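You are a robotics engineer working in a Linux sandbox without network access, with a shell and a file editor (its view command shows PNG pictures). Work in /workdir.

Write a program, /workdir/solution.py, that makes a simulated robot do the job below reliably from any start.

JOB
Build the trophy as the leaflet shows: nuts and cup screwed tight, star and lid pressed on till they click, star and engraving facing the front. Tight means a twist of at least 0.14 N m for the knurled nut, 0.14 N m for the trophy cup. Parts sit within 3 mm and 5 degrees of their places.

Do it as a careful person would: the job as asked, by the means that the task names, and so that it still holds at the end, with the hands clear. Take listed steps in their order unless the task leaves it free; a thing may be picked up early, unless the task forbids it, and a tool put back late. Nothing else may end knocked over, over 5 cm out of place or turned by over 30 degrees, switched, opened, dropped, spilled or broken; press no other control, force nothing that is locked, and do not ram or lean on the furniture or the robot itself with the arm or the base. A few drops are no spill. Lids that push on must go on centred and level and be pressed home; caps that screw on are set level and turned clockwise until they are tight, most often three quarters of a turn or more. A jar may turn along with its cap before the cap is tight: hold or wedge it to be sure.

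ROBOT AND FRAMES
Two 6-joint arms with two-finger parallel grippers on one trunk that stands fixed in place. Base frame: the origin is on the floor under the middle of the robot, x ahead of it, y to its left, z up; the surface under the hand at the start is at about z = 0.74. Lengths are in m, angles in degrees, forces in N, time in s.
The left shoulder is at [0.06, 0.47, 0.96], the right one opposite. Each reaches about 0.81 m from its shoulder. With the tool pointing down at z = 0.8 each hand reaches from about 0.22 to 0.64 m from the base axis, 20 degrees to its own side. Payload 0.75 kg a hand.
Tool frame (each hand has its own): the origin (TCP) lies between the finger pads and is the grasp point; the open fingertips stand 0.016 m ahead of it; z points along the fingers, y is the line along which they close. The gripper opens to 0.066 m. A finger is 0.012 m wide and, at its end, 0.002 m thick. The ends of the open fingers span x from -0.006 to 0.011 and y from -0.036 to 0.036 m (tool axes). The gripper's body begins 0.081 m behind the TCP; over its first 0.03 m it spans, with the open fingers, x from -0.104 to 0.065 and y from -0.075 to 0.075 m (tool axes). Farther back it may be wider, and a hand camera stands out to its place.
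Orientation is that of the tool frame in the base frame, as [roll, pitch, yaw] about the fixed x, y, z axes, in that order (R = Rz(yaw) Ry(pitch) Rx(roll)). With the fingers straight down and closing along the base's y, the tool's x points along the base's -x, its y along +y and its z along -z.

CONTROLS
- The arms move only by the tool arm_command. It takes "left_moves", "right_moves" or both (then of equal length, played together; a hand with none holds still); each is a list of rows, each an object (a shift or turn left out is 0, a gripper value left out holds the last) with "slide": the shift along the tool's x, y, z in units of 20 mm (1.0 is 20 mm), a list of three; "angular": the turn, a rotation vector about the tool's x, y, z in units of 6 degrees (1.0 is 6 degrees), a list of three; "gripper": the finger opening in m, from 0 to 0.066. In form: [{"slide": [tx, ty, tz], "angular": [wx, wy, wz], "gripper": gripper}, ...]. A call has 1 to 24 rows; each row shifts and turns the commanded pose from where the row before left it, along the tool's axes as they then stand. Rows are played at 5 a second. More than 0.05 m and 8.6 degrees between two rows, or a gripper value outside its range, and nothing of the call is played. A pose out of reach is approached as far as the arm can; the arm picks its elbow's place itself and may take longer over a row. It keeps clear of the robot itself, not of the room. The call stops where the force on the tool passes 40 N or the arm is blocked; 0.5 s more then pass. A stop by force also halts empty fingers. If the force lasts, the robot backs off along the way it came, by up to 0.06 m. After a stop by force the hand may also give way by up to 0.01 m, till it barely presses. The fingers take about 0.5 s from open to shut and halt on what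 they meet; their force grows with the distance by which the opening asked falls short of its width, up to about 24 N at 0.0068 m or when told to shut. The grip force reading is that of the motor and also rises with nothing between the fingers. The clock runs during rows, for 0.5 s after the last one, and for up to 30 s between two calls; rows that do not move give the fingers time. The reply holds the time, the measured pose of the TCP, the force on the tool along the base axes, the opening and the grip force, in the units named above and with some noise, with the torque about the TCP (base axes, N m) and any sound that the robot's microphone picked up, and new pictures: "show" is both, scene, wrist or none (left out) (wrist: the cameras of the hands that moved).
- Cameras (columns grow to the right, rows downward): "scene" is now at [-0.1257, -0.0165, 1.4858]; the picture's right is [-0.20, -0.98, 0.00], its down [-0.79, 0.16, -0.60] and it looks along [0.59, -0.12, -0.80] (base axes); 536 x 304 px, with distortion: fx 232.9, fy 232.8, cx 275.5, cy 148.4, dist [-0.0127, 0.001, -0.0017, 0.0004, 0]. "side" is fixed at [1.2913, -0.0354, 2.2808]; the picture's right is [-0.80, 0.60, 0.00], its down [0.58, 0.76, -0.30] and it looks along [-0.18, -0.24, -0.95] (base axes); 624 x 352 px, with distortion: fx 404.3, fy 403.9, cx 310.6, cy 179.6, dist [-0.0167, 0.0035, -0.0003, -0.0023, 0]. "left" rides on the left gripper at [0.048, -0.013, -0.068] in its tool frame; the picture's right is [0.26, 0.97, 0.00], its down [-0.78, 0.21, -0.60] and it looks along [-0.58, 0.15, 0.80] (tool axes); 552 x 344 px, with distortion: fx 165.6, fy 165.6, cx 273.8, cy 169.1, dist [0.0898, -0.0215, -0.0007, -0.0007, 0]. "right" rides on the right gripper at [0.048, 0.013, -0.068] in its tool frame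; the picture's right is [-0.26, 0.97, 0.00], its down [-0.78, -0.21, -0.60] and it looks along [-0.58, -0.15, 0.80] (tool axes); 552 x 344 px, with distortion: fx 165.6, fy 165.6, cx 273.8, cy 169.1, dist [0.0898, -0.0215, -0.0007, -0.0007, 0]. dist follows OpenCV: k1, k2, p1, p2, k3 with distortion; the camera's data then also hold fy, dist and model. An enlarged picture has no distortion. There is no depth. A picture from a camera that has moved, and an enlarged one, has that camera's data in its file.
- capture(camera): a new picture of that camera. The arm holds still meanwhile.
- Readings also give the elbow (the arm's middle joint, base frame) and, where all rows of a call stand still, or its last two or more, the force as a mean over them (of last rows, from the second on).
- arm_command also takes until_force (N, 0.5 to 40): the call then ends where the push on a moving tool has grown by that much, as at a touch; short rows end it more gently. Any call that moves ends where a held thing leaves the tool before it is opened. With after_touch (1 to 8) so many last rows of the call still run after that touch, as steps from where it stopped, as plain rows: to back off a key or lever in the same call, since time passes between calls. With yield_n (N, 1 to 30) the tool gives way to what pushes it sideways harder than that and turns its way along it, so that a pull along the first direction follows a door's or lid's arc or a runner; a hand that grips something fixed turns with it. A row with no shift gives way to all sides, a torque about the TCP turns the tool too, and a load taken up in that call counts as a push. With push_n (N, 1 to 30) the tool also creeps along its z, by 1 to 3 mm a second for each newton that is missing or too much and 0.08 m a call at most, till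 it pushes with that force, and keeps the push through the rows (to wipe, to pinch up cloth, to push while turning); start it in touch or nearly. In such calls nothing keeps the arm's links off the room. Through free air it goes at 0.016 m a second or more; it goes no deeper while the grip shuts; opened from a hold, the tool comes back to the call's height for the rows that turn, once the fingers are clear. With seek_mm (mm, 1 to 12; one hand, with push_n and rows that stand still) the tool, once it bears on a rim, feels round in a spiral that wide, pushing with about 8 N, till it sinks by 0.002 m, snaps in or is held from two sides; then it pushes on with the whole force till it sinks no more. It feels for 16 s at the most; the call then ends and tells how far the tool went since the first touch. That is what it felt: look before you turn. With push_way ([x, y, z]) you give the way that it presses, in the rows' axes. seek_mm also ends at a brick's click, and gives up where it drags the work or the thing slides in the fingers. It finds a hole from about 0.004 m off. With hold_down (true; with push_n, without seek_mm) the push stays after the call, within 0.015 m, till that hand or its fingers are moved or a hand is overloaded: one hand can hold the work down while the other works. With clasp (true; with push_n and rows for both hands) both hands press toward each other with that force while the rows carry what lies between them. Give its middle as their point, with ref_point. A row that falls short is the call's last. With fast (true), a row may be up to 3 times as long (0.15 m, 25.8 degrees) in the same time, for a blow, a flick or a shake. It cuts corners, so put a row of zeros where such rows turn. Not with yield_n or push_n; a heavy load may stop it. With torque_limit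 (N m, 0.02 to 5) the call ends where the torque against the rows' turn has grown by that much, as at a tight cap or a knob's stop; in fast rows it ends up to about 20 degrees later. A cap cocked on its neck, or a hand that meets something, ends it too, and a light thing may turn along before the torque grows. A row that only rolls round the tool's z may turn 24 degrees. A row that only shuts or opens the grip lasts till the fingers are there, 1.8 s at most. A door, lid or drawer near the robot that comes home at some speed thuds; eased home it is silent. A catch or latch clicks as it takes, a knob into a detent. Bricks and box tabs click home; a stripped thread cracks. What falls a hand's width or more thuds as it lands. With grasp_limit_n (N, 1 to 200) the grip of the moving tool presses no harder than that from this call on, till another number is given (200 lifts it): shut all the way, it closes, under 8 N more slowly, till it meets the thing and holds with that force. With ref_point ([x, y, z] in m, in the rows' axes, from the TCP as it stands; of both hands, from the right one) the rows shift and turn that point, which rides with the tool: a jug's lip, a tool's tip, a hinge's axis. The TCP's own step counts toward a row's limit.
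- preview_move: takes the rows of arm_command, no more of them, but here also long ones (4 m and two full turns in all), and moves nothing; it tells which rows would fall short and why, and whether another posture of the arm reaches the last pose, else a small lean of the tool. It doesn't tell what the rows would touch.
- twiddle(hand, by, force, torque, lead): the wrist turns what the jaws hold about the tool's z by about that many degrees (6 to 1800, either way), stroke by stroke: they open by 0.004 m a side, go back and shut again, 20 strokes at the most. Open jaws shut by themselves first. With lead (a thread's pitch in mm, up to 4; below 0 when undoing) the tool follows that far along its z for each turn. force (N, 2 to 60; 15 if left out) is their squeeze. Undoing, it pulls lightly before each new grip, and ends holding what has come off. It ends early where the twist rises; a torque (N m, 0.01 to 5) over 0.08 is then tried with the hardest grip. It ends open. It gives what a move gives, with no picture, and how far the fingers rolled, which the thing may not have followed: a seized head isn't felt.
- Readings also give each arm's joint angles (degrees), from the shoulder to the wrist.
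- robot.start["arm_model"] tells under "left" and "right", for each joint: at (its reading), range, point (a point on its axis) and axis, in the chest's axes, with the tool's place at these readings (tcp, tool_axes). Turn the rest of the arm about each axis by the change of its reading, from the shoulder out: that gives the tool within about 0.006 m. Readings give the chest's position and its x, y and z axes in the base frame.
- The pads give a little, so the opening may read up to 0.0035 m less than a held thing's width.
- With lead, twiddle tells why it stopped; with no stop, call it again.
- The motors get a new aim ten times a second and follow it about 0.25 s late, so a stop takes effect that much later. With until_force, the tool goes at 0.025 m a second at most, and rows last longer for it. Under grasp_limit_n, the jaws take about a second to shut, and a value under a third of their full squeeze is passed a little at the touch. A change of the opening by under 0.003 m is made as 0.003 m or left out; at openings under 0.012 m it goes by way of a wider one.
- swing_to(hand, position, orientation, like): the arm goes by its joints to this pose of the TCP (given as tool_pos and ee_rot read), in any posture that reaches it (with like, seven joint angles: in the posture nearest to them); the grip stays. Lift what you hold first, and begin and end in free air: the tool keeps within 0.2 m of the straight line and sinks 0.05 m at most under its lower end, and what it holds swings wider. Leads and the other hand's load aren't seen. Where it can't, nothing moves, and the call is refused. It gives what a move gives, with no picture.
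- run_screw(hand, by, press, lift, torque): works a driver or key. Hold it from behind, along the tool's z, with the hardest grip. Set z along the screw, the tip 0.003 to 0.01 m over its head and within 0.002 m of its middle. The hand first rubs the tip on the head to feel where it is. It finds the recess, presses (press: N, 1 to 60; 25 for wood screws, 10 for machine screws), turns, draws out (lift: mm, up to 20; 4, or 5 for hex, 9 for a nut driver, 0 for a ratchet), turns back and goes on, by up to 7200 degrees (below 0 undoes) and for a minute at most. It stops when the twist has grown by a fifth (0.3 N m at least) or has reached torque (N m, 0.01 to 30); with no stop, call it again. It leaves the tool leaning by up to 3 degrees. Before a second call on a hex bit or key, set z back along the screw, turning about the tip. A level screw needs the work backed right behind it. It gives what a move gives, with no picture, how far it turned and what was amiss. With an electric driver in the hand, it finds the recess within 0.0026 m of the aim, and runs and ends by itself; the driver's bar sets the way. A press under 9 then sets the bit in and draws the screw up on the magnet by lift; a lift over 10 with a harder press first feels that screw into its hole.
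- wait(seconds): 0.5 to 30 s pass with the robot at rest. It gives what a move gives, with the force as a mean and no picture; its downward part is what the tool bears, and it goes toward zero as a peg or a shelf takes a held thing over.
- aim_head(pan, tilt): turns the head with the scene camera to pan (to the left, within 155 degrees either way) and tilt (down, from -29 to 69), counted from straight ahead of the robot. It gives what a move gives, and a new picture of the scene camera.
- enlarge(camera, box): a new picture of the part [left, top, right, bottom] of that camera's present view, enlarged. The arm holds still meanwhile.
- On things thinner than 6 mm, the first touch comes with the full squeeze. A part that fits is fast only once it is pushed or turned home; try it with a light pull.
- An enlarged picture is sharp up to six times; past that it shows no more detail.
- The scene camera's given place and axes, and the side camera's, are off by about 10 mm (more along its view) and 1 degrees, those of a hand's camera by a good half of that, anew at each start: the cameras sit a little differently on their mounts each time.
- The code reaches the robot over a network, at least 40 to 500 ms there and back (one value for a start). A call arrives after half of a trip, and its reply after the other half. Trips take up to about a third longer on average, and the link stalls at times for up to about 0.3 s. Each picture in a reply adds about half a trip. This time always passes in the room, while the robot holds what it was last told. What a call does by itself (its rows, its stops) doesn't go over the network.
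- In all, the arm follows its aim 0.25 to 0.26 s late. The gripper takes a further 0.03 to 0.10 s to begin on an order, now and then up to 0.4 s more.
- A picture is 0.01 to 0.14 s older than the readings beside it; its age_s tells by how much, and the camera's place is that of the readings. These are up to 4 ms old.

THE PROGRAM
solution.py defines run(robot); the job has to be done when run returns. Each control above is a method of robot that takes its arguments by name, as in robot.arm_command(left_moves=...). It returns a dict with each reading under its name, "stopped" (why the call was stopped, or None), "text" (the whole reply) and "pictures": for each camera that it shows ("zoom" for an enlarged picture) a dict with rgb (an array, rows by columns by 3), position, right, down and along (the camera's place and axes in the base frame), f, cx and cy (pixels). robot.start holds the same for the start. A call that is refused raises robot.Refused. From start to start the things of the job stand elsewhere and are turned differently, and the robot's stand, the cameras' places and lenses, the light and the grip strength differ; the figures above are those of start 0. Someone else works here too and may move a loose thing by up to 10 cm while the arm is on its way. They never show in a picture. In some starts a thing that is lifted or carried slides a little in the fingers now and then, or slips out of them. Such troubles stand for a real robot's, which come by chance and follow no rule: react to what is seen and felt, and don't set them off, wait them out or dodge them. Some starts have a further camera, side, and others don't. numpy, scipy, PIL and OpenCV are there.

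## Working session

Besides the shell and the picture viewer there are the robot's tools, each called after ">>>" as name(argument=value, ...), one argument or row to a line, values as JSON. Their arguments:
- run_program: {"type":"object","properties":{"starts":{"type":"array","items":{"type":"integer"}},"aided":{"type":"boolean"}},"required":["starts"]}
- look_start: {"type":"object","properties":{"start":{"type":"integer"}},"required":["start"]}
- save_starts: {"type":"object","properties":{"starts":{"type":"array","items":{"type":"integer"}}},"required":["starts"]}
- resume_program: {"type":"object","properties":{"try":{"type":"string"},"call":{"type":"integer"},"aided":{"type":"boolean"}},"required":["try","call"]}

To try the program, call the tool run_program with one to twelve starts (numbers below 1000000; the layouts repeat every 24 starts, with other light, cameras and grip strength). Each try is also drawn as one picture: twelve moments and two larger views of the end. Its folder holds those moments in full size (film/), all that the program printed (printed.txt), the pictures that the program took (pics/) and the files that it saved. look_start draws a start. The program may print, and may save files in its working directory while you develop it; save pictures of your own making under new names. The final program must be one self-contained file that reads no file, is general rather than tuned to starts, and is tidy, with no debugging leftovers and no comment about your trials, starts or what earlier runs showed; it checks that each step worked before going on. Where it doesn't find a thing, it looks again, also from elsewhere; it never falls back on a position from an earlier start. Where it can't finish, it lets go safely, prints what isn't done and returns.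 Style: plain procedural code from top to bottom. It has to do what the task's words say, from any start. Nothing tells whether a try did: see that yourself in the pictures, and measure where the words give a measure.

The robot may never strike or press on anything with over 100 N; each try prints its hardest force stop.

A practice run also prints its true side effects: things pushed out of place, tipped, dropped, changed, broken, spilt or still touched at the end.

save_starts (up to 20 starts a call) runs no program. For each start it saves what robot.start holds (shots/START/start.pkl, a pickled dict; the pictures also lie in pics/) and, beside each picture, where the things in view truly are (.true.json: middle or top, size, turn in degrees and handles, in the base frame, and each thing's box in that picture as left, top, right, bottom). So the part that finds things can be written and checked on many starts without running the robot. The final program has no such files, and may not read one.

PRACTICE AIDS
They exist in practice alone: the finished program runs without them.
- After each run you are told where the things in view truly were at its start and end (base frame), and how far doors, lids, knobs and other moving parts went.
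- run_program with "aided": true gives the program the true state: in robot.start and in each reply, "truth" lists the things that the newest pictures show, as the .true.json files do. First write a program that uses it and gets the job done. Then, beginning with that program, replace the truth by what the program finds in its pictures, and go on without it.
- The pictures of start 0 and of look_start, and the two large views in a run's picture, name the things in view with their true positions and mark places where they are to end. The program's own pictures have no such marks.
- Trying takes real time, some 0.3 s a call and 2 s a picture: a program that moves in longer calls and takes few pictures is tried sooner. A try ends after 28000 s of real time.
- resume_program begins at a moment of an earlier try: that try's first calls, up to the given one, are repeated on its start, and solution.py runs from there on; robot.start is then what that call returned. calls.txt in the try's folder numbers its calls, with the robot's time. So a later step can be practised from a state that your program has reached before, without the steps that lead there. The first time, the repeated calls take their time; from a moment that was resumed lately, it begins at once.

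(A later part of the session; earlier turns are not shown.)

```bash
cd /workdir && cat src/a_head.py src/b_geom.py src/f_arm.py src/g_motion.py
```

```text
"""Builds the trophy with two soft arms, steered by the head camera and the hand cameras.

The mat's printed grid is the ruler of the job: every picture is registered against it, which gives the true pose
of the camera and so of the hand. Parts are found and measured by fitting their outlines to the edges in pictures.
Poses are 4 x 4 matrices in the mat's frame: its origin is the middle of the mat's top, x points away from the robot.
"""
from itertools import product

import cv2
import numpy as np
from scipy.spatial import ConvexHull
from scipy.spatial.distance import cdist
from scipy.spatial.transform import Rotation

MM = 0.001
DEG = np.pi / 180
UP = np.array([0.0, 0.0, 1.0])
TABLE_HEIGHT = 0.740
TABLE_Z = -0.012
MAT_HALF = np.array([0.265, 0.430])
GRID = 0.050


# ---------------------------------------------------------------- poses

def unit(v):
    v = np.asarray(v, float)
    return v / np.maximum(np.linalg.norm(v, axis=-1, keepdims=True), 1e-12)


def turn(rotvec):
    return Rotation.from_rotvec(np.array(rotvec, float)).as_matrix()


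def rotvec(R):
    return Rotation.from_matrix(np.array(R, float)).as_rotvec()


def spin(axis, angles):
    c, s, R = np.cos(angles), np.sin(angles), np.zeros(np.shape(angles) + (3, 3))
    i, j = (axis + 1) % 3, (axis + 2) % 3
    R[..., axis, axis], R[..., i, i], R[..., j, j], R[..., i, j], R[..., j, i] = 1, c, c, -s, s
    return R


def pose(position=(0, 0, 0), R=np.eye(3)):
    T = np.eye(4)
    T[:3, :3], T[:3, 3] = R, position
    return T


def inverse(T):
    return pose(-T[:3, :3].T @ T[:3, 3], T[:3, :3].T)


def apply(T, points):
    return np.asarray(points, float) @ T[:3, :3].T + T[:3, 3]


def shifted(T, shift):
    return pose(T[:3, 3] + shift, T[:3, :3])


def nudged(T, step, pivot):
    """T turned about the pivot by step[3:] and shifted by step[:3], both in world axes."""
    R = turn(step[3:])
    return pose(R @ (T[:3, 3] - pivot) + pivot + step[:3], R @ T[:3, :3])


def difference(A, B):
    """The shift and the turn, in world axes, that take pose B to pose A."""
    return np.r_[A[:3, 3] - B[:3, 3], rotvec(A[:3, :3] @ B[:3, :3].T)]


def between(A, B, share):
    return nudged(A, share * difference(B, A), A[:3, 3])


def least_turn(a, b):
    """The smallest rotation that takes direction a to direction b."""
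    axis = np.cross(a, b)
    angle = np.arctan2(np.linalg.norm(axis), np.dot(a, b))
    if np.linalg.norm(axis) < 1e-9:
        axis = np.cross(a, [0.6, 0.8, 0.1])
    return turn(unit(axis) * angle)


def tilt_of(T):
    return np.arccos(np.clip(T[2, 2], -1, 1))


def spread(shift, angle):
    """Covariance of a pose from its standard deviations (numbers, or one for each world axis)."""
    return np.diag(np.r_[np.ones(3) * shift, np.ones(3) * angle] ** 2)


# ---------------------------------------------------------------- solids
# A solid is a set of convex pieces (what it hides and what it can hit), samples of its edges (what pictures show
# of it) and points on its skin. An edge sample holds a point, a tangent, the normals of the two faces that meet
# there, and 1 where the edge is sharp. Sizes are given in millimetres.

def convex_piece(points):
    hull = ConvexHull(points)
    planes = hull.equations[np.unique(hull.equations.round(5), axis=0, return_index=True)[1]]
    corners = points[hull.vertices]
    middle = (corners.min(0) + corners.max(0)) / 2
    return {'planes': planes, 'corners': corners, 'middle': middle,
            'radius': np.linalg.norm(corners - middle, axis=1).max()}


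def along(a, b, step):
    count = max(1, int(round(np.linalg.norm(b - a) / step)))
    return a + (b - a) * ((np.arange(count) + 0.5) / count)[:, None]


def edge_rows(points, tangent, normal_a, normal_b, sharp):
    columns = [np.broadcast_to(c, points.shape) for c in (points, unit(tangent), normal_a, normal_b)]
    return np.hstack(columns + [np.full((len(points), 1), float(sharp))])


def lathe(profile, bores=(), at=(0, 0, 0), sides=72):
    """A turned solid from its (radius, height) outline, bottom to top; bores are circles on its end faces."""
    profile = np.array(profile, float) * MM
    outline = np.vstack([[0, profile[0, 1]], profile, [0, profile[-1, 1]]])
    slopes = unit(np.diff(outline, axis=0))
    normals = np.c_[slopes[:, 1], -slopes[:, 0]]
    angles = np.arange(sides) * 2 * np.pi / sides

    def ring(rz, a):
        return np.c_[rz[0] * np.cos(a), rz[0] * np.sin(a), np.full(len(a), rz[1])]

    edges, pieces, skin = [], [], []
    for k, corner in enumerate(profile):
        some = angles[::1 if corner[0] > 8 * MM else 3]
        if np.linalg.det(normals[k:k + 2]) > 0:
            edges.append(edge_rows(ring(corner, some), ring((1, 0), some + np.pi / 2), ring(normals[k], some),
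                                   ring(normals[k + 1], some), normals[k] @ normals[k + 1] < np.cos(45 * DEG)))
    for radius, height in np.array(bores, float).reshape(-1, 2) * MM:
        face = UP if height > profile[0, 1] else -UP
        edges.append(edge_rows(ring((radius, height), angles[::3]), ring((1, 0), angles[::3] + np.pi / 2),
                               face, face, True))
    for k in range(len(outline) - 1):
        low, high = outline[k], outline[k + 1]
        for rz in np.vstack([low, along(low, high, 5 * MM)]):
            skin.append(ring(rz, np.linspace(0, 2 * np.pi, int(2 * np.pi * rz[0] / (5 * MM)) + 2)[1:]))
        if high[1] - low[1] > 0.1 * MM:
            pieces.append(convex_piece(np.vstack([ring(low, angles[::3]), ring(high, angles[::3])])))
            for rz in along(low, high, 1.8 * MM):
                edges.append(edge_rows(ring(rz, angles), ring(high - low, angles),
                                       ring(normals[k], angles - np.pi / sides),
                                       ring(normals[k], angles + np.pi / sides), False))
    return placed({'pieces': pieces, 'edges': np.vstack(edges), 'skin': np.vstack(skin)}, pose(np.array(at) * MM))


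def prism(outline, low, high, step=2.5):
    """A prism along z over a counter-clockwise outline that is star-shaped about its middle."""
    outline, low, high, step = np.array(outline, float) * MM, low * MM, high * MM, step * MM
    middle = outline.mean(0)
    sides = unit(np.roll(outline, -1, 0) - outline)
    normals = np.c_[sides[:, 1], -sides[:, 0], np.zeros(len(sides))]
    convex = [np.cross(normals[k - 1], normals[k])[2] > 0 for k in range(len(outline))]

    def column(points):
        return np.array([[x, y, z] for x, y in points for z in (low, high)])

    edges, pieces, skin = [], [], [column(outline)]
    for k, corner in enumerate(outline):
        following = outline[(k + 1) % len(outline)]
        for z, face in ((low, -UP), (high, UP)):
            edges.append(edge_rows(along(np.r_[corner, z], np.r_[following, z], step), np.r_[sides[k], 0],
                                   face, normals[k], True))
        if convex[k]:
            edges.append(edge_rows(along(np.r_[corner, low], np.r_[corner, high], step), UP,
                                   normals[k - 1], normals[k], True))
            pieces.append(convex_piece(column([middle, outline[k - 1], corner, following])))
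        for rim in np.vstack([corner, along(corner, following, 2.5 * step)]):
            skin.append(along(np.r_[rim, low], np.r_[rim, high], 2.5 * step))
            skin.append(column(np.vstack([rim, along(rim, middle, 3 * step)])))
    if all(convex):
        pieces = [convex_piece(column(outline))]
    return {'pieces': pieces, 'edges': np.vstack(edges), 'skin': np.vstack(skin)}


def block(xs, ys, zs, step=2.5):
    return prism([(xs[0], ys[0]), (xs[1], ys[0]), (xs[1], ys[1]), (xs[0], ys[1])], zs[0], zs[1], step)


def placed(solid, T):
    R = T[:3, :3]
    edges = solid['edges'].copy()
    edges[:, :3] = apply(T, edges[:, :3])
    edges[:, 3:12] = (edges[:, 3:12].reshape(-1, 3) @ R.T).reshape(-1, 9)
    return {'pieces': [convex_piece(apply(T, p['corners'])) for p in solid['pieces']], 'edges': edges,
            'skin': apply(T, solid['skin'])}


def joined(*solids):
    whole = {'pieces': [p for s in solids for p in s['pieces']],
             'edges': np.vstack([s['edges'] for s in solids]), 'skin': np.vstack([s['skin'] for s in solids])}
    corners = np.vstack([p['corners'] for p in whole['pieces']])
    whole['corners'] = corners[ConvexHull(corners).vertices]
    whole['middle'] = (corners.min(0) + corners.max(0)) / 2
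    whole['radius'] = np.linalg.norm(corners - whole['middle'], axis=1).max()
    return whole


def hidden(points, eye, bodies, slack=0.4 * MM):
    """Which points lie behind one of the bodies, (solid, pose) pairs, as seen from the eye."""
    covered = np.zeros(len(points), bool)
    for solid, T in bodies:
        back = inverse(T)
        start = apply(back, eye)
        rays = apply(back, points) - start
        lengths = np.linalg.norm(rays, axis=1)
        rays = rays / lengths[:, None]
        for piece in solid['pieces']:
            to_middle = piece['middle'] - start
            reach = rays @ to_middle
            close = np.flatnonzero((to_middle @ to_middle - reach ** 2 < (piece['radius'] - min(slack, 0)) ** 2)
                                   & (lengths > reach - piece['radius']) & ~covered)
            if len(close):
                outside = piece['planes'][:, :3] @ start + piece['planes'][:, 3] + slack
                rate = rays[close] @ piece['planes'][:, :3].T
                crossing = -outside / np.where(np.abs(rate) < 1e-9, 1e-9, rate)
                enter = np.where(rate <= -1e-9, crossing, 0).max(1).clip(0)
                leave = np.where(rate > -1e-9, crossing, np.inf).min(1)
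                covered[close] = enter < np.minimum(leave, lengths[close])
    return covered


def depth_outside(solid, points):
    """About how far each point, given in the solid's frame, lies outside the solid (negative inside)."""
    gaps = np.full(len(points), 1.0)
    for piece in solid['pieces']:
        rough = np.linalg.norm(points - piece['middle'], axis=1) - piece['radius']
        close = rough < 30 * MM
        rough[close] = np.maximum(rough[close], (points[close] @ piece['planes'][:, :3].T
                                                 + piece['planes'][:, 3]).max(1, initial=-1))
        gaps = np.minimum(gaps, rough)
    return gaps


# ---------------------------------------------------------------- the arm's geometry
# Joints are counted so that both arms are alike: swing, shoulder, elbow, forearm roll, wrist, tool roll.

FRICTION_LAG = np.array([0.10, 0.75, 0.45, 0.18, 0.30, 0.18]) * DEG


def arm_geometry(start, hand):
    model = start['arm_model'][hand]
    points, used = np.array(model['point']), [0, 1, 3, 4, 5, 6]
    signs = np.array([-1, 1, 1, -1, 1, -1]) if hand == 'left' else np.ones(6)
    upper = points[3] - points[1]
    return {'hand': hand, 'shoulder': points[1] + np.array(start['chest position']), 'signs': signs,
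            'upper': np.linalg.norm(upper), 'fore': np.linalg.norm(points[5] - points[3]),
            'tool': np.linalg.norm(np.array(model['tcp']) - points[5]),
            'crook': np.arcsin(upper[:2] @ unit(points[5, :2] - points[1, :2]) / np.linalg.norm(upper))
            - model['at'][1] * DEG,
            'limits': np.sort(np.array(model['range'])[used] * signs[:, None] * DEG, axis=1)}


def forward(arm, q):
    """The tool's pose at these joint angles, and a point on each joint's axis with the axis."""
    swung = spin(2, q[0])
    elbow = arm['shoulder'] + swung @ spin(1, q[1] + arm['crook']) @ UP * arm['upper']
    forearm = swung @ spin(1, q[1] + q[2]) @ spin(2, q[3])
    wrist = elbow + forearm[:, 2] * arm['fore']
    R = forearm @ spin(1, q[4]) @ spin(2, q[5])
    points = np.array([arm['shoulder'], arm['shoulder'], elbow, wrist, wrist, wrist])
    axes = np.array([UP, swung[:, 1], swung[:, 1], forearm[:, 2], forearm[:, 1], R[:, 2]])
    return pose(wrist + R[:, 2] * arm['tool'], R), points, axes


def solve_joints(arm, tools, flipped=False):
    """Joint angles for tool poses, elbow up, and by how much each wrist lies inside the arm's full stretch."""
    R = tools[..., :3, :3]
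    wrist = tools[..., :3, 3] - R[..., :, 2] * arm['tool'] - arm['shoulder']
    swing, out = np.arctan2(wrist[..., 1], wrist[..., 0]), np.hypot(wrist[..., 0], wrist[..., 1])
    a, b, c = arm['upper'], arm['fore'], np.linalg.norm(wrist, axis=-1)
    bend = np.arccos(np.clip((c * c - a * a - b * b) / (2 * a * b), -1, 1))
    upper = np.arctan2(out, wrist[..., 2]) - np.arctan2(b * np.sin(bend), a + b * np.cos(bend))
    rest = np.swapaxes(spin(2, swing) @ spin(1, upper + bend), -1, -2) @ R
    way = -1 if flipped else 1
    joints = [swing, upper - arm['crook'], bend + arm['crook'], np.arctan2(way * rest[..., 1, 2], way * rest[..., 0, 2]),
              way * np.arccos(rest[..., 2, 2].clip(-1, 1)), np.arctan2(way * rest[..., 2, 1], -way * rest[..., 2, 0])]
    return np.stack(joints, -1), a + b - c


def read_tool(reading, hand):
    angles = np.array(reading[hand + '_ee_rot'], float)
    return pose(reading[hand + '_tool_pos'], Rotation.from_euler('xyz', angles, degrees=True).as_matrix())


def new_arm(start, hand):
    """An arm with its readings, its aim, its friction, and the errors of its readings as far as they are known."""
    arm, tool, camera = arm_geometry(start, hand), read_tool(start, hand), make_view(start['pictures'][hand])
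    q = solve_joints(arm, tool)[0]
    arm.update(q=q, aim=q, width=start[hand + '_grip_width'], held=None, parked=False,
               bias=np.zeros(6), band=FRICTION_LAG.copy(), ways=np.zeros(6),
               lens={key: camera[key] for key in ('f', 'centre', 'size')},
               given_mount=inverse(tool) @ camera['T'], mount=inverse(tool) @ camera['T'],
               offsets=np.zeros(6), tip=np.eye(4), stand=pose([-0.68, 0, TABLE_Z - TABLE_HEIGHT]),
               doubt=np.diag(np.r_[np.array([0.6, 0.8, 1, 2, 2, 2.5, 0.3, 0.3, 1.0, 0.6, 0.6, 0.6]) * DEG,
                                   np.array([10, 10, 3, 1.5, 1.5, 1.5]) * MM] ** 2))
    return arm


def tool_at(arm, q):
    """Where the tool truly is when the joints read q."""
    return arm['stand'] @ forward(arm, q + arm['offsets'])[0] @ arm['tip']


def tool_now(arm):
    return tool_at(arm, arm['q'])


def joints_for(arm, tools):
    return solve_joints(arm, inverse(arm['stand']) @ tools @ inverse(arm['tip']))[0] - arm['offsets']


def joint_slopes(arm, q, point):
    """How the point, which rides with the tool, shifts and turns with each joint."""
    _, points, axes = forward(arm, q + arm['offsets'])
    axes = axes @ arm['stand'][:3, :3].T
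    return np.vstack([np.cross(axes, point - apply(arm['stand'], points)).T, axes.T])


def error_slopes(arm):
    """How the tool moves with the errors: joint offsets, turns of the stand and of the tip, shifts of both."""
    tool, none = tool_now(arm), np.zeros((3, 3))
    lever = np.cross(np.eye(3), tool[:3, 3] - apply(arm['stand'], arm['shoulder'])).T
    return np.hstack([joint_slopes(arm, arm['q'], tool[:3, 3]),
                      np.block([[lever, none, np.eye(3), tool[:3, :3]], [np.eye(3), tool[:3, :3], none, none]])])


def learn_errors(arm, tool, covariance):
    """Takes in a measured pose of the tool, whose covariance includes what was known before (a Kalman step)."""
    slopes = error_slopes(arm)
    expected = slopes @ arm['doubt'] @ slopes.T
    gain = arm['doubt'] @ slopes.T @ np.linalg.inv(expected)
    news = np.linalg.inv(covariance) - np.linalg.inv(expected)
    news = np.linalg.solve(np.eye(6) + news @ spread(0.3 * MM, 0.08 * DEG), news)
    arm['doubt'] = arm['doubt'] + gain @ (np.linalg.inv(np.linalg.inv(expected) + news) - expected) @ gain.T
    for _ in range(3):
        step = gain @ difference(tool, tool_now(arm))
        arm['offsets'] = arm['offsets'] + step[:6]
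        arm['stand'] = nudged(arm['stand'], np.r_[step[12:15], step[6:9]], apply(arm['stand'], arm['shoulder']))
        arm['tip'] = arm['tip'] @ pose(step[15:], turn(step[9:12]))


# ---------------------------------------------------------------- moving
# Friction makes each joint trail its aim by a lag of bias + band * (the way it moves). The aims run ahead by that
# much, and each free move corrects the bias and the band.

LEAST_STEP = np.array([0.04, 0.05, 0.06, 0.15, 0.10, 0.20]) * DEG
GIVE = np.array([0.30, 0.15, 0.16, 1.2, 0.65, 3.0]) * DEG


def joint_steps(arm, corners, pace, swing=7 * DEG):
    """Joint angles along a line through the corners, so close that the tool moves by the pace at the most."""
    path = []
    for a, b in zip(corners, corners[1:]):
        tools = [forward(arm, a + (b - a) * share)[0] for share in np.linspace(0, 1, 9)]
        moves = np.array([difference(after, before) for before, after in zip(tools, tools[1:])])
        count = 8 * max(np.linalg.norm(moves[:, :3], axis=1).max() / pace,
                        np.linalg.norm(moves[:, 3:], axis=1).max() / swing, np.abs(b - a).max() / (120 * DEG))
        path += [a + (b - a) * share for share in np.linspace(0, 1, int(count) + 2)[1:]]
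    return path


def take_reading(job, arm, reply):
    hand = arm['hand']
    arm['q'], arm['width'] = solve_joints(arm, read_tool(reply, hand))[0], reply[hand + '_grip_width']
    arm['wrench'] = np.r_[reply[hand + '_ft_force'], reply[hand + '_ft_torque']]
    job['clicks'] += 'click' in reply['text']
    if reply['stopped']:
        arm['aim'] = arm['q']
    return not reply['stopped']


def play(job, arm, aims, opening=None, **options):
    """Sends the joints' aims as rows, the first with the opening; tells whether they were played to their end."""
    aims = [arm['aim']] + joint_steps(arm, [arm['aim']] + aims, 0.047, 8.3 * DEG)
    tools = [forward(arm, aim)[0] for aim in aims]
    steps = [inverse(before) @ after for before, after in zip(tools, tools[1:])]
    rows = [{'slide': (step[:3, 3] / 0.02).tolist(), 'angular': (rotvec(step[:3, :3]) / (6 * DEG)).tolist()}
            for step in steps]
    if opening is not None:
        rows[0]['gripper'] = float(opening)
    arm['aim'], arm['parked'] = aims[-1], False
    for first in range(0, len(rows), 24):
        reply = job['robot'].arm_command(**{arm['hand'] + '_moves': rows[first:first + 24]}, **options)
        if not take_reading(job, arm, reply):
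            return False
    return True


def set_grip(job, arm, opening, **options):
    reply = job['robot'].arm_command(**{arm['hand'] + '_moves': [{'gripper': float(opening)}]}, **options)
    take_reading(job, arm, reply)
    return arm['width']


def follow(job, arm, path, opening=None, free=True, **options):
    """Takes the joints through the path; a move that touches nothing (free) also tells about the friction."""
    start, wanted, ways, aim, aims = arm['q'], arm['q'], np.zeros(6), arm['aim'], []
    for q in path:
        moving = np.abs(q - wanted) > LEAST_STEP
        wanted, ways = np.where(moving, q, wanted), np.where(moving, np.sign(q - wanted), ways)
        aim = np.where(ways == 0, aim, wanted + arm['bias'] + ways * arm['band'])
        aims.append(aim)
    played = play(job, arm, aims, opening, **options)
    stuck, near = np.abs(arm['q'] - start) < LEAST_STEP / 2, np.abs(wanted - start) < 1.5 * DEG
    if played and free:
        miss = (wanted - arm['q']).clip(-DEG, DEG) * (ways != 0) + stuck * ways * 0.15 * FRICTION_LAG
        widening = np.where(near & (ways != arm['ways']), ways * miss / 2, 0)
        band = (arm['band'] + widening).clip(0.3 * FRICTION_LAG, 2 * FRICTION_LAG)
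        arm['bias'], arm['band'] = arm['bias'] + miss - ways * (band - arm['band']), band
    arm['ways'] = np.where(stuck | (ways == 0), arm['ways'], ways)
    return played


def eased(start, path):
    """The path with its last step slowed down and a moment of rest after it."""
    last = ([start] + path)[-2]
    return path[:-1] + [last + (path[-1] - last) * share for share in (0.65, 0.9, 1, 1)]


def glide(job, arm, tool, pace=8 * MM, free=True, opening=None):
    """Moves the tool along a straight line."""
    start = tool_now(arm)
    count = int(np.linalg.norm(difference(tool, start) * np.r_[1, 1, 1, 0.15, 0.15, 0.15]) / pace) + 1
    path = [joints_for(arm, between(start, tool, share)) for share in np.linspace(0, 1, count + 1)[1:]]
    return follow(job, arm, eased(arm['q'], path), opening, free)


def settle(job, arm, tool, slack=0.6 * MM, tries=6):
    """Steers the tool to the pose by its readings; gives the distance that is left."""
    q = joints_for(arm, tool)
    for _ in range(tries):
        miss = np.linalg.norm(difference(tool, tool_now(arm)) * np.r_[1, 1, 0.6, 0.06, 0.06, 0.06])
        if miss < slack or np.all(np.abs(q - arm['q']) <= LEAST_STEP) or not follow(job, arm, [q]):
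            break
    return np.linalg.norm(tool[:3, 3] - tool_now(arm)[:3, 3])


def pushing_aim(arm, point, force):
    """The aim at which the soft joints, held where they are, push on the point with this force."""
    return arm['q'] + arm['bias'] + GIVE * (joint_slopes(arm, arm['q'], point)[:3].T @ force)
```

```bash
cd /workdir && cat src/c_models.py src/h_plan.py
```

```text
# ---------------------------------------------------------------- the parts and the hand

def star_solid():
    radii = np.tile([21.0, 9.5], 5)
    angles = np.pi / 2 + np.arange(10) * np.pi / 5
    flat = prism(np.c_[radii * np.cos(angles), 40 + radii * np.sin(angles)], -3.2, 3.2, 1.5)
    facing_x = pose(R=np.array([[0, 0, 1], [1, 0, 0], [0, 1, 0]]))
    return joined(lathe([(12.5, 0), (12.5, 11.5), (2.7, 11.5), (2.7, 32)], [(4.2, 0)]), placed(flat, facing_x))


def rod(x, y, low, high):
    return lathe([(2.5, low), (2.5, high)], at=(x, y, 0), sides=24)


SOLIDS = {
    'base': joined(block((-55, 55), (-85, 85), (3, 30)), block((-44.8, -33.2), (-45.6, 45.6), (30, 38)),
                   rod(14, -56, 30, 137.5), rod(14, 56, 30, 137.5), rod(14, 0, 30, 38)),
    'deck': joined(block((-26, 26), (-78, 78), (0, 14)), rod(0, 0, 14, 78)),
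    'plate': joined(block((-2, 2), (-40, 40), (0, 32), 2.0)),
    'star': star_solid(),
    'foot': joined(lathe([(23, 0), (23, 7.5), (18.3, 12)], [(3.4, 12), (5.1, 0)])),
    'tall column': joined(lathe([(16.6, 0), (16.6, 70)], [(5, 0), (5, 70)])),
    'short column': joined(lathe([(12.8, 0), (12.8, 32)], [(5, 0), (5, 32)])),
    'nut': joined(lathe([(12.1, 0), (12.1, 13)], [(4.1, 0), (4.1, 13)])),
    'riser': joined(lathe([(18, 0), (18, 7.8), (14.2, 14)], [(3.4, 14), (5.1, 0)])),
    'collar': joined(lathe([(19, 0), (19, 8)], [(5.1, 0), (5.1, 8)])),
    'cup': joined(lathe([(16.8, 0), (7.6, 15), (7.6, 21), (17.3, 25.4), (22.8, 32.6), (27, 46.3), (27, 66)],
                        [(23.4, 66), (4.1, 0)])),
    'lid': joined(lathe([(21.2, 0), (21.2, 5.7), (28, 5.7), (28, 8.6), (15.7, 15.9), (3.9, 18), (3.9, 21.2),
                         (7.9, 24.7), (7.9, 33.6), (4, 39)])),
}
ROUND = {'foot', 'tall column', 'short column', 'nut', 'riser', 'collar', 'cup', 'lid'}
REVERSIBLE = {'tall column', 'short column', 'nut', 'collar'}
DECK_REST = 0.008
PLATE_HOLDER = joined(block((-8, 8), (-24, 24), (0, 7)))


def hull_solid(*clouds):
    pieces = [convex_piece(np.array(c, float) * MM) for c in clouds]
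    return joined({'pieces': pieces, 'edges': np.zeros((0, 13)), 'skin': np.vstack([p['corners'] for p in pieces])})


def slab(section, half):
    return [(x, y, z) for x, z in section for y in (-half, half)]


def finger_solid(side):
    """One finger in the tool's frame, with the inner face of its tip on the plane y = 0."""
    rings = [[(x, side * y, z) for x in (x0, x1) for y in (y0, y1)] for z, x0, x1, y0, y1 in FINGER_SECTIONS]
    return hull_solid(rings[0] + rings[1], rings[1] + rings[2] + rings[3] + rings[4])


def hand_body(side):
    """Rail, drive, wrist, the housing on the back and the hand camera, which sits off to one side."""
    camera = [(x, side * 14 + y, z) for x, z in ((39, -80), (52, -66), (65, -80), (52, -94)) for y in (-14, 14)]
    return hull_solid(slab([(-23, -75), (21, -75), (21, -106), (-23, -106)], 76),
                      slab([(-39, -83), (31, -98), (31, -106), (28, -200), (-28, -200), (-39, -132)], 30),
                      slab([(-114, -115), (-103, -91), (-60, -109), (-38, -110), (-38, -132), (-73, -135)], 25),
                      camera, slab([(20, -80), (45, -78), (45, -90), (20, -92)], 20))


FINGER_SECTIONS = ((16, -1.9, 7.6, 0, 2.6), (-36, -20.5, 18.2, 5.2, 24.8), (-50, -27, 27, 5.2, 28),
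                   (-59, -27, 27, 5.5, 28), (-76, -19, 19, 5.5, 28))
FINGERS = {side: finger_solid(side) for side in (1, -1)}
SIDE = {'left': 1, 'right': -1}
HAND_BODY = {hand: hand_body(-side) for hand, side in SIDE.items()}
FOREARM = hull_solid(slab([(-30, 25), (30, 25), (32, -280), (-32, -280)], 36))
OPEN = 0.066


def fingers_at(tool, opening):
    return [(FINGERS[side], tool @ pose([0, side * opening / 2, 0])) for side in (1, -1)]


def finger_rows(opening, eye):
    """The straight edges of the fingertips that show well from the eye, in the tool's frame."""
    rows = []
    for side in (1, -1):
        tip, root = ((np.array([[x0, y0, z], [x1, y0, z], [x1, y1, z]]) * MM + [0, opening / 2, 0]) * [1, side, 1]
                     for z, x0, x1, y0, y1 in FINGER_SECTIONS[:2])
        root = tip + 0.68 * (root - tip)
        lines = [(tip[1], root[1]), (tip[2], root[2])]
        if side * np.cross(tip[1] - tip[0], root[0] - tip[0]) @ (eye - tip[0]) < 0:
            lines = [(tip[0], tip[1]), (tip[0], root[0]), (tip[2], root[2])]
        rows += [np.r_[p, unit(b - a), 0] for a, b in lines for p in along(a, b, 1.2 * MM)[1:-1]]
    return np.array(rows)


# ---------------------------------------------------------------- planning
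# The pads take a part at one of its holds: (point on the part, width there, how awkward it is), in millimetres.

PAD = np.array([3.5, 0, 11]) * MM
HOLDS = {'foot': [((0, 0, 7.3), 46, 0)], 'riser': [((0, 0, 7.3), 36, 0)], 'collar': [((0, 0, 7.3), 38, 0)],
         'nut': [((0, 0, 9), 24.2, 0)], 'short column': [((0, 0, 18), 25.6, 0)],
         'tall column': [((0, 0, 35), 33.2, 0), ((0, 0, 55), 33.2, 0.2)], 'cup': [((0, 0, 54), 54, 0)],
         'lid': [((0, 0, 28.5), 15.8, 0)], 'star': [((0, 0, 8), 25, 0)],
         'deck': [((0, 0, 38), 5, 0), ((0, 0, 58), 5, 0.3)],
         'plate': [((0, y, 23), 4, abs(y) / 60) for y in (-30, -15, 0, 15, 30)]}
HEADINGS = {'star': range(0, 180, 12), 'deck': range(0, 180, 7), 'plate': (90, 270)}
BACK = 0.045
LIFT = 0.030
RELAY_COST = 3.0
JOINT_RANGE = np.array([[-170, 170], [-95, 67], [26, 170], [-150, 150], [14, 122], [-172, 172]]) * DEG


def distance_field(solid, step):
    low, high = solid['corners'].min(0) - 0.03, solid['corners'].max(0) + 0.03
    grid = np.stack(np.meshgrid(*[np.arange(a, b, step) for a, b in zip(low, high)], indexing='ij'), -1)
    gaps = [np.min([(layer @ p['planes'][:, :3].T + p['planes'][:, 3]).max(-1) for p in solid['pieces']], axis=0)
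            for layer in grid]
    return {'low': low - step / 2, 'step': step, 'gaps': np.array(gaps, np.float32)}


def clearances(solid, poses, points):
    """For each pose of the solid its distance from the nearest of the points, up to 30 mm."""
    if 'field' not in solid:
        solid['field'] = distance_field(solid, (solid['radius'] + 0.03) / 60)
    field, gaps = solid['field'], np.full(len(poses), 0.03)
    for first in range(0, len(poses), 100):
        some = poses[first:first + 100]
        middles = some[:, :3, :3] @ solid['middle'] + some[:, :3, 3]
        which, near = np.nonzero(cdist(middles, points) < solid['radius'] + 0.03)
        local = np.einsum('ni,nij->nj', points[near] - some[which, :3, 3], some[which, :3, :3])
        cells = ((local - field['low']) / field['step']).astype(int).clip(0, np.array(field['gaps'].shape) - 1)
        np.minimum.at(gaps, first + which, field['gaps'][tuple(cells.T)].astype(float))
    return gaps


def heights(solid, poses):
    """For each pose of the solid the height of its lowest corner over the mat or the table."""
    corners = poses[:, :3, :3] @ solid['corners'].T + poses[:, :3, 3:]
    on_mat = np.all(np.abs(corners[:, :2]) < MAT_HALF[:, None] + MM, axis=1)
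    return (corners[:, 2] - np.where(on_mat, 0, TABLE_Z)).min(1)


def moved(poses, shifts):
    poses = poses.copy()
    poses[..., :3, 3] += shifts
    return poses


def forearms(arm, q):
    q, poses = q + arm['offsets'], np.tile(np.eye(4), (len(q), 1, 1))
    poses[:, :3, :3] = spin(2, q[:, 0]) @ spin(1, q[:, 1] + q[:, 2])
    upper = (spin(2, q[:, 0]) @ spin(1, q[:, 1] + arm['crook']))[:, :, 2]
    return arm['stand'] @ moved(poses, arm['shoulder'] + upper * arm['upper'] + poses[:, :3, 2] * arm['fore'])


def hand_gaps(arm, tools, q, openings, points):
    """The room that hand and forearm have to spare in each pose; the fingertips may come close to the ground."""
    body = HAND_BODY[arm['hand']]
    fingers = {side: moved(tools, side * tools[:, :3, 1] * openings[:, None] / 2) for side in FINGERS}
    gaps = heights(body, tools) - 4 * MM
    gaps[np.minimum(*[heights(FINGERS[side], fingers[side]) for side in FINGERS]) < 0.2 * MM] = -MM
    for solid, poses, margin in [(FINGERS[side], fingers[side], 1.5 * MM) for side in FINGERS] + [
            (body, tools, 4 * MM), (FOREARM, forearms(arm, q), 8 * MM)]:
        if len(points):
            gaps[gaps > 0] = np.minimum(gaps[gaps > 0], clearances(solid, poses[gaps > 0], points) - margin)
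    return gaps


def joint_room(q):
    return np.minimum(q - JOINT_RANGE[:, 0], JOINT_RANGE[:, 1] - q).min(-1)


def pose_costs(arm, tools, openings, points):
    """How awkward each pose is, from 0 to 4, by its nearness to the joints' limits and to things; else infinite."""
    q, costs = joints_for(arm, tools), np.full(len(tools), np.inf)
    room = joint_room(q)
    live = room > 0
    gaps = hand_gaps(arm, tools[live], q[live], openings[live], points)
    costs[live] = np.where(gaps > 0, 2 * np.exp(-room[live] / (9 * DEG)) + 2 * np.exp(-np.abs(gaps) / (5 * MM)), np.inf)
    return costs


def symmetries(name):
    angles = range(0, 360, 10 if name in ROUND else 360 if name == 'plate' else 180)
    alike = [pose(R=spin(2, angle * DEG)) for angle in angles]
    if name in REVERSIBLE:
        alike += [pose(2 * SOLIDS[name]['middle'], spin(0, np.pi)) @ T for T in alike]
    return np.array(alike)


def grips_of(name):
    """The kinds of grip on a part, as poses of the tool in the part's frame, with their widths and costs."""
    kinds = []
    for (point, width, cost), heading, lean, over in product(HOLDS[name], HEADINGS.get(name, [0]),
                                                             np.arange(0, 136, 5), (0, 1)):
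        R = spin(2, heading * DEG) @ spin(1, -lean * DEG) @ np.diag([-1, 1, -1]) @ spin(2, over * np.pi)
        kinds.append((pose(np.array(point) * MM - R @ PAD, R), width * MM, cost + lean / 100 + 0.7 * over))
    tools, widths, costs = (np.array(column) for column in zip(*kinds))
    clear = np.ones(len(tools), bool)
    for side, finger in FINGERS.items():
        fingers = moved(tools, side * tools[:, :3, 1] * widths[:, None] / 2)
        clear &= clearances(finger, fingers, SOLIDS[name]['skin']) > -1.2 * MM
    return {'tools': tools[clear], 'widths': widths[clear], 'costs': costs[clear]}


def wider(width):
    return np.minimum(width + 12 * MM, OPEN)


def backed(tools, distance=BACK):
    """The poses drawn back from a grip, half upward and half along the fingers."""
    return moved(tools, distance * unit(UP - tools[..., :3, 2]))


def grip_costs(arm, name, grips, T, rise, points):
    """Costs, by kind of grip and symmetry, of coming to the part at pose T and of raising or lowering it there."""
    alike = symmetries(name)
    tools = (T @ alike[None] @ grips['tools'][:, None]).reshape(-1, 4, 4)
    widths, costs = np.repeat(grips['widths'], len(alike)), np.zeros(len(tools))
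    with_part = np.vstack([points, apply(T, SOLIDS[name]['skin'])]) if len(points) else points
    lifts = np.linspace(rise, 0, int(rise / 0.035) + 2)[:-1] if len(points) else [rise]
    backs = (0, BACK, BACK / 3, 2 * BACK / 3) if len(points) else (0, BACK)
    for back, lift in [(back, 0) for back in backs] + [(0, lift) for lift in lifts]:
        live = np.isfinite(costs)
        at = moved(backed(tools[live], back), lift * UP)
        costs[live] = np.maximum(costs[live], pose_costs(arm, at, widths[live], points) if lift
                                 else pose_costs(arm, at, wider(widths[live]), with_part))
    return costs.reshape(-1, len(alike))


def goal_pose(goal):
    """Where the part is to end: upright, on its support as that was last seen."""
    T = goal['support']['T'] @ goal['offset']
    return pose(T[:3, 3], least_turn(T[:3, 2], UP * np.sign(T[2, 2])) @ T[:3, :3])


def goal_costs(arm, grips, goal, points):
    costs = grip_costs(arm, goal['name'], grips, goal_pose(goal), goal['entry'] + 12 * MM, points)
    if goal['finish'] == 'screw':
        costs[:, :36] = np.max([np.roll(costs[:, :36], step, axis=1) for step in range(6)], axis=0)
        costs[:, 36:] = np.inf
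    return costs


def obstacles(job, without=None):
    """Points on all that stands on the table, and along the mat's rim."""
    rim = MAT_ROWS[MAT_ROWS[:, 6] == 0, :3] - 2.5 * MM * UP
    return np.vstack([rim] + [apply(T, solid['skin']) for solid, T in bodies_of(job, without)])


def relay_poses(part, points):
    """Poses on the free spots of the mat in which the part can be set down for another grip."""
    name, solid = part['name'], SOLIDS[part['name']]
    rests = [np.eye(3)] if name in ROUND else [spin(2, yaw * DEG) for yaw in range(0, 180, 30)]
    if abs(part['T'][2, 2]) < 0.7:
        rests += [spin(2, yaw * DEG) @ spin(1, tilt * DEG) for tilt, _ in USUAL_RESTS.get(name, []) if tilt
                  for yaw in range(0, 180 if name in REVERSIBLE else 360, 30)]
    standing, poses = points[points[:, 2] > 0, :2], []
    for x, y, R in product(np.arange(-0.24, -0.05, 0.05), np.arange(-0.36, 0.37, 0.045), rests):
        T = pose([x, y, 0] - R @ solid['middle'], R)
        T = shifted(T, -UP * apply(T, solid['corners'])[:, 2].min())
        outline = apply(T, solid['corners'][::3])[:, :2]
        near = standing[np.abs(standing - [x, y]).max(1) < solid['radius'] + 0.02]
        if name != 'plate' and outline[:, 0].min() > 2 * MM - MAT_HALF[0] and cdist(outline, near).min(initial=1) > 0.02:
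            poses.append(T)
    return poses


def best_relay(arms, name, grips, takes, ends, poses, points, limit):
    """The set-down with which the easiest way to the goal, by one or two set-downs, begins: (cost, pose, costs)."""
    def costs_at(T, among):
        return np.array([grip_costs(arm, name, grips, T, LIFT, among) for arm in arms])

    table, checked = np.array([costs_at(T, points[:0]).min(2) for T in poses]), {}
    while poses:
        last = (table + ends).min((1, 2))
        onward = (table + last[:, None, None]).min(0) + grips['costs'] + RELAY_COST
        totals = (table + takes).min((1, 2)) + RELAY_COST + np.minimum(last, (table + onward).min((1, 2)))
        best = totals.argmin()
        if totals[best] >= limit or len(checked) > 25:
            break
        if best in checked:
            return totals[best], poses[best], checked[best]
        checked[best] = costs_at(poses[best], points)
        table[best] = checked[best].min(2)
    return np.inf, None, None


def plan_move(job, parts, goals):
    """The first move on the easiest way to bring one of the parts to one of the goals; None if there is no way."""
    arms, name, options = job['arms'], parts[0]['name'], []
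    grips, alike = grips_of(name), symmetries(name)
    tables = []
    for part in parts:
        points = obstacles(job, part)
        takes = np.array([grip_costs(arm, name, grips, part['T'], LIFT, points) for arm in arms])
        ends = [np.array([goal_costs(arm, grips, goal, points) for arm in arms]) for goal in goals]
        tables.append((part, points, takes, ends))
        options += [((takes.min(2) + end.min(2) + grips['costs']).min(), part, takes, goal, goal_pose(goal), end)
                    for goal, end in zip(goals, ends)]
    for part, points, takes, ends in tables:
        limit = min(option[0] for option in options)
        if limit > RELAY_COST + 2.5:
            cost, T, end = best_relay(arms, name, grips, takes.min(2) + grips['costs'],
                                      np.min(ends, axis=(0, 3)) + grips['costs'], relay_poses(part, points), points, limit)
            options.append((cost, part, takes, None, T, end))
    cost, part, takes, goal, T, end = min(options, key=lambda option: option[0])
    if not np.isfinite(cost):
        return None
    hand, kind = np.unravel_index((takes.min(2) + end.min(2) + grips['costs']).argmin(), takes.shape[:2])
    part['T'] = part['T'] @ alike[takes[hand, kind].argmin()]
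    return {'arm': arms[hand], 'part': part, 'grip': grips['tools'][kind], 'width': grips['widths'][kind],
            'goal': goal, 'rest': T, 'turn': alike[end[hand, kind].argmin()], 'cost': cost}


def path_gaps(arm, path, opening, points):
    tools = np.array([tool_at(arm, q) for q in path])
    gaps = hand_gaps(arm, tools, np.array(path), np.full(len(path), opening), points)
    lowest = np.minimum(*[heights(solid, tools @ T) for solid, T in fingers_at(np.eye(4), opening)])
    if arm['held']:
        solid, poses = SOLIDS[arm['held']['name']], tools @ arm['held']['in hand']
        gaps = np.minimum(gaps, np.minimum(heights(solid, poses), clearances(solid, poses, points)))
    return np.minimum(gaps, lowest), tools[:, :3, 3]


def route(job, arm, end, opening):
    """Corners of a way of the joints to the end that keeps clear of things, raised and drawn in as needed."""
    start, points, ways = arm['q'], obstacles(job), []
    for first, second, tuck in product((0, 5, 11, 20, 32), (0, 5, 11, 20, 32), (0, 20, 45)):
        vias = [q + np.array([0, -up - tuck, 1.5 * tuck, 0, 0, 0]) * DEG for q, up in ((start, first), (end, second))]
        corners = [start] + [q for q, up in zip(vias, (first, second)) if up + tuck] + [end]
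        if all(q[1] > JOINT_RANGE[1, 0] and q[2] < JOINT_RANGE[2, 1] for q in vias):
            ways.append((np.linalg.norm(np.diff(corners, axis=0) * [1, 1, 0.6, 0.3, 0.3, 0.2], axis=1).sum(), corners))
    best = (-6 * MM, None)
    for _, corners in sorted(ways, key=lambda way: way[0]):
        gaps, places = path_gaps(arm, [start] + joint_steps(arm, corners, 0.012, 4 * DEG), opening, points)
        gone = np.r_[0, np.cumsum(np.linalg.norm(np.diff(places, axis=0), axis=1))]
        wanted = np.minimum(np.minimum(gaps[0] + 0.15 * gone, gaps[-1] + 0.15 * (gone[-1] - gone)) - 2.5 * MM, 0.020)
        shortfall = (gaps - wanted).min()
        if shortfall >= 0:
            return corners
        if shortfall > best[0] and gaps.min() >= min(gaps[0], gaps[-1], 3 * MM) - MM:
            best = (shortfall, corners)
    return best[1]
```

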